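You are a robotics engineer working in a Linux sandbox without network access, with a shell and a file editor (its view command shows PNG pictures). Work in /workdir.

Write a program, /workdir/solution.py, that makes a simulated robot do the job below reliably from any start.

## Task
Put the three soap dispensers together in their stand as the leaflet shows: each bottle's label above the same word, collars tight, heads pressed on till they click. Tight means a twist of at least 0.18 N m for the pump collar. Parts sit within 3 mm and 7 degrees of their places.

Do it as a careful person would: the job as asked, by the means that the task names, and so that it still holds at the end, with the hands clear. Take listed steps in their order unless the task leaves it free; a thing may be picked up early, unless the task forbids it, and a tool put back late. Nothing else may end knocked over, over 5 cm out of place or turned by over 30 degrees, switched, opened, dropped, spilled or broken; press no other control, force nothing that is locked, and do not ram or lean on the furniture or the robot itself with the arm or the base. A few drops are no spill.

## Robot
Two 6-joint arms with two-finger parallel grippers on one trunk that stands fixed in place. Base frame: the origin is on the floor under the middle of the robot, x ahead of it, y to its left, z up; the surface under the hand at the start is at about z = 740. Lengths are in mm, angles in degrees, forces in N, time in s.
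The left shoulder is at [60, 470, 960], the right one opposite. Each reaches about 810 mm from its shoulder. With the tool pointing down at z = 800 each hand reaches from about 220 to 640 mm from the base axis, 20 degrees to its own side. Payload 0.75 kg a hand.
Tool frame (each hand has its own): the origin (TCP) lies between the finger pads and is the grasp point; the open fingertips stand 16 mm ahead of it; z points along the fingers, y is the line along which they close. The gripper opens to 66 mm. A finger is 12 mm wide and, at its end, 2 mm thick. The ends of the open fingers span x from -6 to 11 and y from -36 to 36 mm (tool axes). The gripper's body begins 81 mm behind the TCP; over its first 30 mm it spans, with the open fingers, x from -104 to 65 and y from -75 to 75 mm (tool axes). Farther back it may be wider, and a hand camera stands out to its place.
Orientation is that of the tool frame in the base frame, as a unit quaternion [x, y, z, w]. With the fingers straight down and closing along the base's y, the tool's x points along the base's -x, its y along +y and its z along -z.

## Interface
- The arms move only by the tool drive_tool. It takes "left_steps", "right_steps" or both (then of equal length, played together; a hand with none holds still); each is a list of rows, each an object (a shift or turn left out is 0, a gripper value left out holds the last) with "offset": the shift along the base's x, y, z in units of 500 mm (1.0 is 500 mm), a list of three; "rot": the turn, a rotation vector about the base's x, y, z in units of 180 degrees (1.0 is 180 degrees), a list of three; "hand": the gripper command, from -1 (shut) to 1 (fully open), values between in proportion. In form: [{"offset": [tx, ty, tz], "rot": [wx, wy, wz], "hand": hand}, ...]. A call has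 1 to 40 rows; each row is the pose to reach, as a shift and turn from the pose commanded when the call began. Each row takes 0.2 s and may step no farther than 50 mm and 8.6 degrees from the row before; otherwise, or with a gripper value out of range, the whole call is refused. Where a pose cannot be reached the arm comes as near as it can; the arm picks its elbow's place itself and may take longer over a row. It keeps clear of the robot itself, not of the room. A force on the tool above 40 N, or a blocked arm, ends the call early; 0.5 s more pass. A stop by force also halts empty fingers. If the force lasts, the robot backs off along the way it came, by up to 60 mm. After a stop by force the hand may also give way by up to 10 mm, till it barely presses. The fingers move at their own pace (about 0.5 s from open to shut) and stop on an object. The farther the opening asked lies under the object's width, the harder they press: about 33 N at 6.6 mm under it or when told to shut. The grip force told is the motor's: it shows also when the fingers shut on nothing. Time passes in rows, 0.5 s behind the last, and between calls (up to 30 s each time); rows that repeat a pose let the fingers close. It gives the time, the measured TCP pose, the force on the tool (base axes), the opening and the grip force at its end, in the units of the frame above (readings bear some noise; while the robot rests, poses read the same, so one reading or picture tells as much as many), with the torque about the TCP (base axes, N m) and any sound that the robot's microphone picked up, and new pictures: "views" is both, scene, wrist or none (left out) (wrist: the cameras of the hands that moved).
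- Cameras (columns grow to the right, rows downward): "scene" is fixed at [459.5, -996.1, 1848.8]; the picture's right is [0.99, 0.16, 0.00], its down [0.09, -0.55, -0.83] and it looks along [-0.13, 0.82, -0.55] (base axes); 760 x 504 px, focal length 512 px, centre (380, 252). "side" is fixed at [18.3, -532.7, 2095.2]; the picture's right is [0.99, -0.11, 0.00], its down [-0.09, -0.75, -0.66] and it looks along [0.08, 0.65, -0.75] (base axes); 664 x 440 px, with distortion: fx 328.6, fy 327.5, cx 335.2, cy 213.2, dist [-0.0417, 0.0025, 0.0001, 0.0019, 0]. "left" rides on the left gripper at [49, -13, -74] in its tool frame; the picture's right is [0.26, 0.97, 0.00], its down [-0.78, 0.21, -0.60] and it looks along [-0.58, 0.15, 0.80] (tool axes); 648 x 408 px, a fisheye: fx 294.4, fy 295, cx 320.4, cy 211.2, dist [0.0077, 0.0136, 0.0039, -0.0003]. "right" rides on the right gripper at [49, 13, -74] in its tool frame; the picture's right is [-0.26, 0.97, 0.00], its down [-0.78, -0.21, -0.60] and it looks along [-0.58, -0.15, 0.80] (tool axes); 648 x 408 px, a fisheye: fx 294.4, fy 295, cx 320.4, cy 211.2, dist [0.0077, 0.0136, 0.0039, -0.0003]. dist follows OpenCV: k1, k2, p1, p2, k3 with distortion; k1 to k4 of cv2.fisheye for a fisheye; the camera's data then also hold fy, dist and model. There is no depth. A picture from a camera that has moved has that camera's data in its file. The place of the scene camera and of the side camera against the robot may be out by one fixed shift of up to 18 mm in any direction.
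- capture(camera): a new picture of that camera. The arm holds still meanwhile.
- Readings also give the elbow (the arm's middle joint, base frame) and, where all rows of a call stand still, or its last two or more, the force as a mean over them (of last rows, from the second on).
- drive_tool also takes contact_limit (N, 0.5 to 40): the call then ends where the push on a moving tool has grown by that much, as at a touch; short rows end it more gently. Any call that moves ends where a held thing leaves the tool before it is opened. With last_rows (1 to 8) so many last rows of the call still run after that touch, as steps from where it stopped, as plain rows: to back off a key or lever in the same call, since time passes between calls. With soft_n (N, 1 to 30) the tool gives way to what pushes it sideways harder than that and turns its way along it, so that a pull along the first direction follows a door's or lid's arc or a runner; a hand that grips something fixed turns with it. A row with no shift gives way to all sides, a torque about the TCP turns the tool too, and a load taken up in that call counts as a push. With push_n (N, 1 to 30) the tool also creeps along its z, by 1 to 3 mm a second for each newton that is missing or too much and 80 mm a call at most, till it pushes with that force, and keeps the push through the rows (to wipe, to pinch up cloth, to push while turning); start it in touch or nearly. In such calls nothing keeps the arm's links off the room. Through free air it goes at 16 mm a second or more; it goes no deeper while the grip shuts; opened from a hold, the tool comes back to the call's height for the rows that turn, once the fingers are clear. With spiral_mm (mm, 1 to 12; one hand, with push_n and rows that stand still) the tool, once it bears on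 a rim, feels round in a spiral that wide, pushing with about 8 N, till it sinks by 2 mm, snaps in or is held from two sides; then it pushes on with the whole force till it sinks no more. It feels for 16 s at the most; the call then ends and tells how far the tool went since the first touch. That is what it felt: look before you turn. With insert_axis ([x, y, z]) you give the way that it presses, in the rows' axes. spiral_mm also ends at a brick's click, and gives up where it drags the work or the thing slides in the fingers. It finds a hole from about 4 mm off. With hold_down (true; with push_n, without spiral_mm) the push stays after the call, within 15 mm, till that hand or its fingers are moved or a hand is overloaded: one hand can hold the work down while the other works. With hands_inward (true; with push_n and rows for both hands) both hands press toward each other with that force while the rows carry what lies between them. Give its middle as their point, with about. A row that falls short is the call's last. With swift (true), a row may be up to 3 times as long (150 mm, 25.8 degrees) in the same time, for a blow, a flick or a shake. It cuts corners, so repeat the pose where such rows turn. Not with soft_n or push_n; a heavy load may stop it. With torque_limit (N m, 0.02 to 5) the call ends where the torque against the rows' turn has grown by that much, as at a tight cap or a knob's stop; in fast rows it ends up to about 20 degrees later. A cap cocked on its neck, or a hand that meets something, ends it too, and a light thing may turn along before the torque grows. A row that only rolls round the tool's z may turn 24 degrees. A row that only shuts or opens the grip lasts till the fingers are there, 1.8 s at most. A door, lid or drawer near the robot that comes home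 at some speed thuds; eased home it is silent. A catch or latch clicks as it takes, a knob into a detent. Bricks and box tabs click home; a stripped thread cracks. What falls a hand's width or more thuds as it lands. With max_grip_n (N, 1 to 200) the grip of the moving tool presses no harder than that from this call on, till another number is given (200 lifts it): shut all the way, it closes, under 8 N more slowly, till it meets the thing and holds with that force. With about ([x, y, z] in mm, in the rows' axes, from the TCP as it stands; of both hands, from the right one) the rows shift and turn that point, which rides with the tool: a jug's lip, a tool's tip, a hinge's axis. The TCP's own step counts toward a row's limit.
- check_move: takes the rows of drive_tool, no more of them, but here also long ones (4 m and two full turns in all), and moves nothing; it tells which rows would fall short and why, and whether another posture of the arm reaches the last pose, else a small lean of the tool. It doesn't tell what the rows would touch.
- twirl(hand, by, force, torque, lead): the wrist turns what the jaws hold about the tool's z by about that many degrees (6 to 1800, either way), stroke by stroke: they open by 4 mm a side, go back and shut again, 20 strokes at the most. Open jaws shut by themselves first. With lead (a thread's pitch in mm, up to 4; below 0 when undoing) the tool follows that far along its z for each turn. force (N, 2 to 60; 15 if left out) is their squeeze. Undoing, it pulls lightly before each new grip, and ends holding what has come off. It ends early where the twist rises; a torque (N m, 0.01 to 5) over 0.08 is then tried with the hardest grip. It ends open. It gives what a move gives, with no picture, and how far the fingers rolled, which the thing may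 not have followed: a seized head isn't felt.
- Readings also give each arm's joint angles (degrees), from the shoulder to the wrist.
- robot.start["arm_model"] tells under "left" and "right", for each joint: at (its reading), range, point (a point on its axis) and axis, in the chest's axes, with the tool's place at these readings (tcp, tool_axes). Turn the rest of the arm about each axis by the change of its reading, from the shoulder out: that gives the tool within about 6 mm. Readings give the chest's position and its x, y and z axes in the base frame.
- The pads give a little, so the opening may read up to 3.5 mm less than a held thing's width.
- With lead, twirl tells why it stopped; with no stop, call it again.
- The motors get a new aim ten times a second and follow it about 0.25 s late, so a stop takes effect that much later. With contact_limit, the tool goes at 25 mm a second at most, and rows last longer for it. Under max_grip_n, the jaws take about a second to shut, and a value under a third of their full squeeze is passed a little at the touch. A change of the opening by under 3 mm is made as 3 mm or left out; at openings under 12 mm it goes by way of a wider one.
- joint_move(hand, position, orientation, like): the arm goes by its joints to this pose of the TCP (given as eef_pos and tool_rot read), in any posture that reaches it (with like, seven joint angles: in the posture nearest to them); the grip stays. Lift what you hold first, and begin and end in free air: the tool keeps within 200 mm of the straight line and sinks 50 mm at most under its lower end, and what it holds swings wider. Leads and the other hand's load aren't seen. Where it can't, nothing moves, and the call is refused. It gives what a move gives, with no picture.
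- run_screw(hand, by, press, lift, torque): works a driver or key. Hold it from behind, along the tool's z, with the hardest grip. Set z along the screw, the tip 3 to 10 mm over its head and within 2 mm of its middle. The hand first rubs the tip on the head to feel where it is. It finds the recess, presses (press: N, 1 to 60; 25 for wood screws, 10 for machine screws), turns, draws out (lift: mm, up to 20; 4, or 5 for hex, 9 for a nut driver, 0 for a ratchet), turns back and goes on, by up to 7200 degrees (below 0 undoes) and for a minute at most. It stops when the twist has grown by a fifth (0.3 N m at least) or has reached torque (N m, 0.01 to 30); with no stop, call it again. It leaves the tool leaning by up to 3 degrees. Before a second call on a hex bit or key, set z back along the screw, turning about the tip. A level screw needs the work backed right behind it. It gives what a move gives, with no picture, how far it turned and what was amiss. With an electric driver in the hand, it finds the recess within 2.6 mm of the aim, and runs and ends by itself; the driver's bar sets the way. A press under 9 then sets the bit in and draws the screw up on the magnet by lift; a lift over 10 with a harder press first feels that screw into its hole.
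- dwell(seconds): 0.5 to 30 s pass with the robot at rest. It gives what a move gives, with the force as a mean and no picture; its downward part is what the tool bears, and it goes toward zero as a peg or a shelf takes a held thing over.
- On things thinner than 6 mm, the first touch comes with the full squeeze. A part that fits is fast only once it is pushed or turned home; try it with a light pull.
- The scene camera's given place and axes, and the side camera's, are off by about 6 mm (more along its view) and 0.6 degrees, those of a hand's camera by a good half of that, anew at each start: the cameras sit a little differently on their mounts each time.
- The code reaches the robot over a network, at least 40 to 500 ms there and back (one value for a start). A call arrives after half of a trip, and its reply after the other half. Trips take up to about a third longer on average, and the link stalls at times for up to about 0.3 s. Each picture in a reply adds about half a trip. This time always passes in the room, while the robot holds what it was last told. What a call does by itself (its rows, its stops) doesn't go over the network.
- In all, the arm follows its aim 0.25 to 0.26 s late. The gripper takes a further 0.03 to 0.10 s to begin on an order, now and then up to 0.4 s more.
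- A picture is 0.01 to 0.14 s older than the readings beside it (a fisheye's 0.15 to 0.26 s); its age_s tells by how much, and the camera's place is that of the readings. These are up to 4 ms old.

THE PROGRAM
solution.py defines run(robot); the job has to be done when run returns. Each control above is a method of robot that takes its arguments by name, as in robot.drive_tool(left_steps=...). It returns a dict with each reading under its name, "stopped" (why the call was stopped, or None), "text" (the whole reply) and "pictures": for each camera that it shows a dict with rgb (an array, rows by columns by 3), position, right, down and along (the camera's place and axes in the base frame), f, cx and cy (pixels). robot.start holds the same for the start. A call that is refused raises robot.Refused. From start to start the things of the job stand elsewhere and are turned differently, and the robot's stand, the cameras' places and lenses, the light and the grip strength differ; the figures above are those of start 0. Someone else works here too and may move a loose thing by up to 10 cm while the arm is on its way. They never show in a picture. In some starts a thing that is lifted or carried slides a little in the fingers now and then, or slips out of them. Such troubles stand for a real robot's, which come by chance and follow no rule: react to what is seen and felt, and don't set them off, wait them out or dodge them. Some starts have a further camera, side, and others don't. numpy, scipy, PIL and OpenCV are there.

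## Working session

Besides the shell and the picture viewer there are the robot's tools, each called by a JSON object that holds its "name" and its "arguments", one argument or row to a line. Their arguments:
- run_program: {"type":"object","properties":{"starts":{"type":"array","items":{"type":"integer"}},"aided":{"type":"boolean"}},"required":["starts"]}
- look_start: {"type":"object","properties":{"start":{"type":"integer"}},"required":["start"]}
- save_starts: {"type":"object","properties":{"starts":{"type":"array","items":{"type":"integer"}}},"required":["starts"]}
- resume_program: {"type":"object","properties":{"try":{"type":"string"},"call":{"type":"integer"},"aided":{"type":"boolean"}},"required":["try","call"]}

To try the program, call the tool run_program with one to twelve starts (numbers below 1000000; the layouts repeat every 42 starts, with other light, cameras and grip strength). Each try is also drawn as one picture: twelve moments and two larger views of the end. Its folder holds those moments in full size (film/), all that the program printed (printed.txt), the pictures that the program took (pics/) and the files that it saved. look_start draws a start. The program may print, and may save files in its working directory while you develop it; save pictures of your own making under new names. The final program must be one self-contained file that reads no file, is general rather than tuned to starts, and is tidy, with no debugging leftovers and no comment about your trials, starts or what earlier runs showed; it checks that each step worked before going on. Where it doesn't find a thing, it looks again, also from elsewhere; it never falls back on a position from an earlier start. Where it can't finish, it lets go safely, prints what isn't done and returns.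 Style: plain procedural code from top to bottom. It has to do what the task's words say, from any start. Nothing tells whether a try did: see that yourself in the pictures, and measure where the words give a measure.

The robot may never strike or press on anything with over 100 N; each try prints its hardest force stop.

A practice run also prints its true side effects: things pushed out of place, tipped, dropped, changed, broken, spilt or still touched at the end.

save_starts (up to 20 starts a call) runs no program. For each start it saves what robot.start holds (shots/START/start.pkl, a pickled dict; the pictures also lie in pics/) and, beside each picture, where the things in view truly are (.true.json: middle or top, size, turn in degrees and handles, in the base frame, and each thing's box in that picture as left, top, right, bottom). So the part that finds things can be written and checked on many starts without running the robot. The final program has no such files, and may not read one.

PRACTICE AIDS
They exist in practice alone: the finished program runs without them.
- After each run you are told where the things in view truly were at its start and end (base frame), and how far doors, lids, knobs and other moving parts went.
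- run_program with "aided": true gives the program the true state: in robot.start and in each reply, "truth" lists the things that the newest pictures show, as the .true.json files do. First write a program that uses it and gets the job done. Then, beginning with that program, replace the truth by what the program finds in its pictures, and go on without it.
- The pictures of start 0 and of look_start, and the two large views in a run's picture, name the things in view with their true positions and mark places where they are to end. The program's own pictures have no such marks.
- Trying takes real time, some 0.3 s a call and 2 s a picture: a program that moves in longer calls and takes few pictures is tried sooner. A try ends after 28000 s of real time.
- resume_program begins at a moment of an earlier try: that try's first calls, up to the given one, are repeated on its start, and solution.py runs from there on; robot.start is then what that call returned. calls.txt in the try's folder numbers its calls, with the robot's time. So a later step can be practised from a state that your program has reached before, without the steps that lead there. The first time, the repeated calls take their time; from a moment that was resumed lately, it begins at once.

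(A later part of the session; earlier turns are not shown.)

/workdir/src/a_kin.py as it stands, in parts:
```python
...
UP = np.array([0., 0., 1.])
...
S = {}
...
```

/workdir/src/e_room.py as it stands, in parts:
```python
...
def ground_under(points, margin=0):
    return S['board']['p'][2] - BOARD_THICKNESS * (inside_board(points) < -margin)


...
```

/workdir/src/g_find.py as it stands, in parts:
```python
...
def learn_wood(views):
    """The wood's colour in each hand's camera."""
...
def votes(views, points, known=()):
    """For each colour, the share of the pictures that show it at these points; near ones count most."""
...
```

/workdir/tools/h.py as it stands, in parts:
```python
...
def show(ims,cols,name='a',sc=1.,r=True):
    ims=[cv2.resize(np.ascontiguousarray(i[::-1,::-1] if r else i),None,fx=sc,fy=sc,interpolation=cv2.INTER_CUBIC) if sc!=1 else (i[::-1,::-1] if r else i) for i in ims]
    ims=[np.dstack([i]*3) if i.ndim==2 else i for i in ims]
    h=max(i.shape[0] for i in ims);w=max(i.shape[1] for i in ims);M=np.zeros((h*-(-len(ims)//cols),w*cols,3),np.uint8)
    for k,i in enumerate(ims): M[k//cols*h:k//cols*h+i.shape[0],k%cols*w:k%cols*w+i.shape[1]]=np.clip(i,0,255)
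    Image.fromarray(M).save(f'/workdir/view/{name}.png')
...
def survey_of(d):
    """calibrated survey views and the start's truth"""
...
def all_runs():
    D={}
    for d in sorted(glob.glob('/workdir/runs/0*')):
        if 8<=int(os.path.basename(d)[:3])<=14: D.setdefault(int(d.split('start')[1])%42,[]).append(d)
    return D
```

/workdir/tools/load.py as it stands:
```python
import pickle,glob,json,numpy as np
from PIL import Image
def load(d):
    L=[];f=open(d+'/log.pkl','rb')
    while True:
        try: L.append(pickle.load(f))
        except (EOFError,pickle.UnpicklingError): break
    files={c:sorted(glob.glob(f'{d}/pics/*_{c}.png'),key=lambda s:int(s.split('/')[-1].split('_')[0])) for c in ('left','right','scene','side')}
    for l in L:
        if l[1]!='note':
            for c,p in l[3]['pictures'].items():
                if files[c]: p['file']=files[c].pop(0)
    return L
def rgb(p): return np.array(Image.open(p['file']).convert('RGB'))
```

```bash
cat /tmp/a.txt /tmp/b.txt
```

```text
0 53s 20 st:60 ra:50 bo:47,23,44 pu:65,60,64 se:58,59,58 co:45,41,35 sp:35,29,32 he:47,38,39 w0.72 bgo
      spring yaw 58 tilt 167/0 0.50 
      bottle yaw 75 tilt 89/90 0.38 [ 0.   -0.   -0.61 -0.94]
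      spring yaw -28 tilt 180/0 0.40 
      spring yaw 21 tilt 7/0 0.46 
1 37s 20 st:62 ra:55 bo:43,46,41 pu:62,68,65 se:57,57,55 co:38,43,42 sp:28,37,28 he:52,43,30 w0.73 bgo
      spring yaw 143 tilt 179/0 0.53 
      bottle yaw 178 tilt 95/90 0.51 [ 0.    0.   -2.2  -3.04]
      spring yaw -96 tilt 7/0 0.45 
2 33s 20 st:62 ra:54 bo:49,54,48 pu:64,65,62 se:59,56,58 co:61,48,31 sp:23,35,34 he:48,42,23 w0.82 bgo
      MISSED pump spring [432.0, 222.0, 760.0] tilt 0
3 29s 19 st:62 ra:57 bo:46,51,48 pu:62,65,67 se:58,60,56 co:50,49,22 sp:26,35 he:37,40,47 w0.82 bgo
      spring yaw 121 tilt 20/0 0.43 
      MISSED pump spring [419.0, 128.0, 760.0] tilt 0
      MISSED pump collar [450.0, 435.0, 756.0] tilt 29
       rejected [ 567.5 -167.5] 1 spring 0.25 0.43 tilt 0
       rejected [ 400. -185.] 1 spring 0.35 0.50 tilt 0
       rejected [ 240.  -137.5] 1 collar 0.19 0.36 tilt 0
       rejected [325.  20.] 6 collar 0.00 0.00 tilt 0
       rejected [290.  95.] 6 collar 0.17 0.42 tilt 94
4 26s 20 st:62 ra:57 bo:50,54,49 pu:69,62,66 se:55,57,41 co:47,47,39 sp:36,32,30 he:52,49,53 w0.72 bgo
      seal yaw 121 tilt 63/72 0.60 
      spring yaw -102 tilt 180/0 0.47 
5 39s 18 st:63 ra:49 bo:42,26,45 pu:65,67,68 se:59,58,58 co:44,51,44 sp:34 he:41,45,19 w0.78 bgo
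      MISSED pump spring [447.0, 99.0, 760.0] tilt 0
      bottle yaw 25 tilt 86/90 0.41 [ 0.    0.   -0.28 -1.45]
      MISSED pump spring [396.0, 38.0, 760.0] tilt 0
      head yaw 142 tilt 0/0 0.58 
       rejected [570.  -42.5] 1 spring 0.34 0.51 tilt 0
       rejected [ 245. -160.] 1 head 0.19 0.58 tilt 0
       rejected [ 467.5 -680. ] 1 spring 0.05 0.12 tilt 0
       rejected [225.  287.5] 1 spring 0.06 0.20 tilt 0
       rejected [ 610. -680.] 1 spring 0.09 0.26 tilt 0
       rejected [ 412.5 -680. ] 1 spring 0.04 0.10 tilt 0
       rejected [ 557.5 -105. ] 6 head 0.00 0.00 tilt 0
       rejected [ 382.5 -190. ] 6 head 0.00 0.00 tilt 0
       rejected [332.5 -17.5] 6 head 0.00 0.00 tilt 0
       rejected [ 467.5 -680. ] 6 spring 0.10 0.20 tilt 123
       rejected [225.  287.5] 6 spring 0.06 0.21 tilt 180
       rejected [ 610. -680.] 6 spring 0.11 0.33 tilt 56
       rejected [ 412.5 -680. ] 6 spring 0.08 0.19 tilt 65
6 40s 20 st:62 ra:53 bo:40,53,50 pu:65,65,67 se:58,56,56 co:57,48,48 sp:34,32,31 he:42,45,34 w0.74 bgo
      spring yaw 108 tilt 5/0 0.54 
      spring yaw -68 tilt 173/0 0.56 
      spring yaw 136 tilt 7/0 0.60 
7 34s 20 st:61 ra:63 bo:48,49,43 pu:66,67,64 se:54,56,52 co:50,50,55 sp:22,31,24 he:51,58,57 w0.91 bgo
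      bottle yaw 2 tilt 0/0 0.64 [ 0.    0.   -1.56 -1.77]
      spring yaw 103 tilt 180/0 0.56 
8 29s 20 st:61 ra:55 bo:43,44,40 pu:63,66,66 se:56,51,37 co:52,48,55 sp:36,35,35 he:50,45,47 w0.54 bgo
      spring yaw 137 tilt 7/0 0.51 
      seal yaw 133 tilt 65/65 0.57 
      spring yaw 135 tilt 8/0 0.47 
10 25s 20 st:61 ra:57 bo:48,51,40 pu:70,68,64 se:59,59,57 co:49,47,53 sp:36,30,28 he:47,51,43 w0.68 bgo
      bottle yaw -5 tilt 1/0 0.59 [ 0.01  0.   -0.34 -3.3 ]
      spring yaw 173 tilt 180/0 0.42 
11 29s 20 st:64 ra:48 bo:40,42,42 pu:68,64,67 se:58,59,60 co:53,46,41 sp:25,31,36 he:38,46,45 w0.83 bgo
      spring yaw 23 tilt 177/0 0.54 
12 22s 20 st:64 ra:56 bo:48,52,47 pu:65,68,61 se:57,53,57 co:37,53,46 sp:35,36,30 he:55,45,45 w0.79 bgo
      bottle yaw -1 tilt 0/0 0.63 [ 0.07 -1.91 -3.32  0.  ]
      spring yaw -165 tilt 180/0 0.52 
13 23s 20 st:61 ra:56 bo:52,36,48 pu:67,62,64 se:56,56,56 co:51,55,58 sp:20,31,19 he:51,41,47 w0.75 bgo
      spring yaw -62 tilt 10/0 0.49 
      bottle yaw 88 tilt 88/90 0.42 [ 0.    0.   -5.71 -2.22]
      spring yaw -33 tilt 180/0 0.55 
      MISSED pump spring [343.0, -123.0, 760.0] tilt 0
15 48s 18 st: ra:54 bo:47,50,42 pu:65,66,62 se:56,58,56 co:44,44 sp:39,37,36 he:56,41,53  
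18 85s 20 st:58 ra:52 bo:35,43,38 pu:65,63,64 se:55,54,51 co:47,46,19 sp:33,25,34 he:43,25,37 w0.73 bgo
      bottle yaw -5 tilt 0/0 0.57 [ 0.   -2.77 -0.   -0.43]
      spring yaw -50 tilt 7/0 0.48 
      spring yaw 59 tilt 4/0 0.49 
      head yaw 45 tilt 180/80 0.44 
21 34s 20 st:59 ra:52 bo:50,51,22 pu:63,63,64 se:56,58,57 co:43,39,42 sp:25,21,31 he:51,43,45 w0.49 bgo
      bottle yaw -146 tilt 81/90 0.38 [ 0.    0.   -2.43 -0.98]
      spring yaw -11 tilt 6/0 0.46 
22 53s 20 st:57 ra:62 bo:49,49,44 pu:62,65,61 se:54,56,55 co:47,45,27 sp:31,34,32 he:43,42,53 w0.63 bgo
      spring yaw 60 tilt 180/0 0.53 
      spring yaw 1 tilt 180/0 0.48 
      spring yaw 179 tilt 12/0 0.55 
24 88s 18 st:65 ra:57 bo:38,51,39 pu:60,62,53 se:57,57,57 co:46,46,22 sp:30 he:51,51,44 w0.77 bgo
      spring yaw -101 tilt 180/180 0.57 
      MISSED pump spring [464.0, 15.0, 760.0] tilt 0
      MISSED pump spring [617.0, 131.0, 760.0] tilt 0
      head yaw 180 tilt 180/180 0.59 
       rejected [ 660.  -122.5] 1 head 0.33 0.48 tilt 0
       rejected [ 667.5 -337.5] 1 spring 0.10 0.28 tilt 0
       rejected [ 472.5 -340. ] 1 collar 0.09 0.16 tilt 0
       rejected [ 635. -340.] 1 collar 0.10 0.18 tilt 0
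       rejected [ 570. -340.] 1 collar 0.09 0.15 tilt 0
       rejected [ 250.  -337.5] 1 collar 0.06 0.11 tilt 0
       rejected [ 392.5 -340. ] 1 collar 0.07 0.13 tilt 0
       rejected [ 352.5 -340. ] 1 collar 0.06 0.12 tilt 0
       rejected [ 325. -340.] 1 collar 0.06 0.12 tilt 0
       rejected [652.5 265. ] 1 spring 0.29 0.57 tilt 0
       rejected [ 672.5 -192.5] 1 collar 0.16 0.31 tilt 0
       rejected [ 672.5 -212.5] 1 collar 0.19 0.32 tilt 0
       rejected [ 667.5 -337.5] 6 spring 0.10 0.28 tilt 38
       rejected [ 472.5 -340. ] 6 collar 0.09 0.16 tilt 180
       rejected [ 635. -340.] 6 collar 0.10 0.19 tilt 63
       rejected [ 570. -340.] 6 collar 0.09 0.16 tilt 180
       rejected [320. 165.] 6 collar 0.00 0.00 tilt 0
       rejected [ 250.  -337.5] 6 collar 0.09 0.15 tilt 56
       rejected [302.5 257.5] 6 collar 0.00 0.00 tilt 0
       rejected [ 392.5 -340. ] 6 spring 0.09 0.24 tilt 96
       rejected [ 352.5 -340. ] 6 spring 0.09 0.23 tilt 98
       rejected [ 325. -340.] 6 spring 0.09 0.25 tilt 104
28 43s 20 st:63 ra:58 bo:39,49,44 pu:67,67,64 se:55,55,54 co:44,33,18 sp:40,36,37 he:41,44,38 w0.73 bgo
      bottle yaw 5 tilt 15/15 0.64 [ 1.51  0.   -0.16 -2.72]
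29 36s 20 st:58 ra:52 bo:56,24,50 pu:60,63,62 se:57,55,44 co:48,44,46 sp:29,28,29 he:54,49,42 w0.65 bgo
      spring yaw 130 tilt 4/0 0.50 
      bottle yaw -54 tilt 89/90 0.43 [ 0.   -0.22 -0.92 -0.39]
      spring yaw -91 tilt 9/0 0.40 
      seal yaw -76 tilt 63/62 0.57 
30 36s 19 st:60 ra:62 bo:51,48,46 pu:63,58,59 se:59,56,42 co:43,44,40 sp:29,26 he:50,53,53 w0.80 bgo
      spring yaw -132 tilt 180/0 0.47 
      seal yaw -85 tilt 55/67 0.55 
      MISSED pump spring [337.0, -156.0, 760.0] tilt 0
      spring yaw -141 tilt 7/0 0.54 
       rejected [697.5 492.5] 1 seal 0.18 0.43 tilt 0
       rejected [ 595.  -487.5] 1 collar 0.08 0.15 tilt 0
       rejected [ 522.5 -485. ] 1 spring 0.06 0.18 tilt 0
       rejected [482.5 330. ] 1 spring 0.29 0.48 tilt 0
       rejected [ 290.  -477.5] 1 spring 0.06 0.14 tilt 0
       rejected [ 447.5 -485. ] 1 spring 0.06 0.19 tilt 0
       rejected [ 472.5 -485. ] 1 spring 0.07 0.19 tilt 0
       rejected [370.  -87.5] 1 spring 0.26 0.54 tilt 0
       rejected [452.5 240. ] 6 spring 0.00 0.00 tilt 0
       rejected [540. 365.] 6 spring 0.00 0.00 tilt 0
       rejected [ 595.  -487.5] 6 spring 0.10 0.32 tilt 88
       rejected [507.5 435. ] 6 spring 0.00 0.00 tilt 0
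       rejected [ 522.5 -485. ] 6 spring 0.11 0.32 tilt 87
       rejected [ 290.  -477.5] 6 spring 0.07 0.16 tilt 52
       rejected [ 447.5 -485. ] 6 spring 0.09 0.18 tilt 63
       rejected [ 472.5 -485. ] 6 spring 0.09 0.18 tilt 69
31 32s 19 st:61 ra:62 bo:44,53,46 pu:65,65,68 se:59,50,56 co:54,45,40 sp:27,20 he:57,51,50 w0.66 bgo
      stand yaw 1 tilt 0/1 0.61 
      MISSED pump spring [293.0, 99.0, 760.0] tilt 0
       rejected [ 410. -635.] 1 collar 0.08 0.14 tilt 0
       rejected [ 362.5 -635. ] 1 collar 0.06 0.11 tilt 0
       rejected [ 317.5 -635. ] 1 collar 0.06 0.12 tilt 0
       rejected [ 655. -635.] 1 collar 0.09 0.19 tilt 0
       rejected [ 552.5 -635. ] 1 collar 0.07 0.13 tilt 0
       rejected [ 255. -635.] 1 collar 0.06 0.11 tilt 0
       rejected [ 422.5 -140. ] 1 spring 0.27 0.56 tilt 0
       rejected [ 240. -120.] 1 spring 0.00 0.00 tilt 0
       rejected [410. 195.] 1 spring 0.20 0.51 tilt 0
       rejected [245.   97.5] 1 spring 0.00 0.00 tilt 0
       rejected [ 425. -190.] 6 spring 0.00 0.00 tilt 0
       rejected [ 547.5 -160. ] 6 spring 0.00 0.00 tilt 0
       rejected [ 410. -635.] 6 spring 0.08 0.19 tilt 74
       rejected [ 362.5 -635. ] 6 spring 0.07 0.19 tilt 63
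       rejected [ 317.5 -635. ] 6 spring 0.07 0.21 tilt 48
       rejected [ 655. -635.] 6 spring 0.12 0.33 tilt 118
       rejected [ 552.5 -635. ] 6 spring 0.08 0.20 tilt 81
       rejected [ 255. -635.] 6 spring 0.07 0.19 tilt 59
       rejected [337.5 337.5] 6 spring 0.00 0.00 tilt 0
       rejected [ 240. -120.] 6 spring 0.00 0.00 tilt 0
       rejected [245.   97.5] 6 spring 0.00 0.00 tilt 0
32 48s 17 st:63 ra:58 bo:47,46,43 pu:63,66,61 se:59,55,55 co:44,47,48 sp: he:52,45,31 w0.75 bgo
      MISSED pump spring [655.0, 295.0, 748.0] tilt 90
      MISSED pump spring [401.0, 71.0, 760.0] tilt 0
      MISSED pump spring [439.0, -298.0, 748.0] tilt 180
      head yaw -4 tilt 27/0 0.60 
       rejected [620.  55.] 1 head 0.29 0.61 tilt 0
       rejected [ 360.  -437.5] 1 collar 0.10 0.17 tilt 0
       rejected [ 387.5 -437.5] 1 collar 0.10 0.17 tilt 0
       rejected [ 275.  -437.5] 1 collar 0.08 0.15 tilt 0
       rejected [ 422.5 -437.5] 1 collar 0.12 0.18 tilt 0
       rejected [ 327.5 -437.5] 1 collar 0.09 0.16 tilt 0
       rejected [ 460.  -437.5] 1 collar 0.10 0.17 tilt 0
       rejected [ 495.  -437.5] 1 collar 0.11 0.19 tilt 0
       rejected [ 665. -435.] 1 spring 0.10 0.28 tilt 0
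       rejected [ 570.  -437.5] 1 spring 0.08 0.22 tilt 0
       rejected [662.5 292.5] 1 spring 0.11 0.27 tilt 0
       rejected [307.5  30. ] 6 head 0.00 0.00 tilt 0
       rejected [295. 295.] 6 spring 0.06 0.43 tilt 93
       rejected [ 360.  -437.5] 6 spring 0.09 0.20 tilt 59
       rejected [ 387.5 -437.5] 6 spring 0.09 0.21 tilt 59
       rejected [ 275.  -437.5] 6 spring 0.08 0.19 tilt 70
       rejected [ 422.5 -437.5] 6 spring 0.10 0.19 tilt 65
       rejected [ 327.5 -437.5] 6 spring 0.08 0.19 tilt 59
       rejected [ 460.  -437.5] 6 spring 0.10 0.19 tilt 69
       rejected [ 495.  -437.5] 6 spring 0.10 0.26 tilt 81
       rejected [522.5 335. ] 6 spring 0.00 0.00 tilt 0
       rejected [ 665. -435.] 6 spring 0.10 0.28 tilt 0
       rejected [ 570.  -437.5] 6 spring 0.09 0.19 tilt 81
       rejected [662.5 292.5] 6 spring 0.14 0.31 tilt 83
33 22s 18 st:62 ra:58 bo:45,50,52 pu:64,65,69 se:56,58,55 co:52,54,45 sp:25 he:49,38,42 w0.79 bgo
      MISSED pump spring [329.0, 183.0, 760.0] tilt 0
      spring yaw 174 tilt 180/0 0.47 
      MISSED pump spring [435.0, -273.0, 760.0] tilt 0
       rejected [397.5 -80. ] 1 spring 0.25 0.47 tilt 0
       rejected [732.5 610. ] 1 spring 0.08 0.17 tilt 0
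       rejected [732.5 725. ] 1 spring 0.06 0.15 tilt 0
       rejected [727.5 150. ] 1 spring 0.08 0.20 tilt 0
       rejected [367.5  17.5] 6 spring 0.00 0.00 tilt 0
       rejected [682.5 175. ] 6 spring 0.00 0.00 tilt 0
       rejected [490. 230.] 6 spring 0.00 0.00 tilt 0
       rejected [362.5 335. ] 6 spring 0.00 0.00 tilt 0
       rejected [732.5 610. ] 6 spring 0.10 0.21 tilt 81
       rejected [732.5 725. ] 6 spring 0.07 0.19 tilt 42
       rejected [727.5 150. ] 6 spring 0.11 0.23 tilt 63
35 45s 20 st:61 ra:59 bo:44,40,37 pu:64,69,68 se:57,56,56 co:48,45,37 sp:41,30,33 he:54,45,35 w0.80 bgo
```

```bash
cd /workdir; sleep 45; tail -n +1 /tmp/a.txt | sed -n '/^15/,$p' | grep -v rejected; sed -n '/^35/,$p' /tmp/b.txt | grep -v rejected; cat > tools/t6.py <<'EOF'
exec(open('/workdir/tools/h.py').read())
D=all_runs(); ims=[]
for k in map(int,sys.argv[1:]):
    d=D[k][-1]; V,T=survey_of(d); S['wood']={}; learn_wood(V); S.update(pickle.load(open('/tmp/scene%d.pkl'%k,'rb')))
    known=[t for t in S['things'] if t['kind'] in('bottle','stand','rack','pump')]
    points=AREA+(ground_under(AREA,8)+7)[...,None]*UP; seen=votes(V,points,known)
    im=np.dstack([seen['grey']+seen['red'],seen['grey']+seen['black'],seen['grey']+.3*seen['table']])*255
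    ims.append(im[::-1,::-1])
show(ims,2,r=False,sc=1.2)
EOF
python tools/t6.py 3 5 24 32 15 33
```

```text
15 48s 18 st: ra:54 bo:47,50,42 pu:65,66,62 se:56,58,56 co:44,44 sp:39,37,36 he:56,41,53  
      MISSED dispenser stand [612.0, 137.0, 769.0] tilt 0
      MISSED pump collar [570.0, 383.0, 761.0] tilt 0
17 72s 19 st:61 ra:52 bo:41,54,45 pu:62,64,63 se:56,56,57 co:43,43,23 sp:28,22 he:38,45,42 w0.73 bgo
      MISSED pump spring [337.0, 91.0, 760.0] tilt 0
      bottle yaw 1 tilt 45/45 0.62 [ 0.87 -7.49 -2.5   0.  ]
      spring yaw 170 tilt 180/0 0.50 
      spring yaw -117 tilt 8/0 0.52 
      collar yaw -38 tilt 0/34 0.42 
35 45s 20 st:61 ra:59 bo:44,40,37 pu:64,69,68 se:57,56,56 co:48,45,37 sp:41,30,33 he:54,45,35 w0.80 bgo
      spring yaw 150 tilt 6/0 0.50 
      bottle yaw 178 tilt 90/90 0.55 [ 0.48 -4.36  0.    0.  ]
36 37s 19 st:58 ra:56 bo:56,42,46 pu:65,59,66 se:57,58,57 co:51,50,48 sp:31,24 he:52,52,48 w0.79 bgo
```

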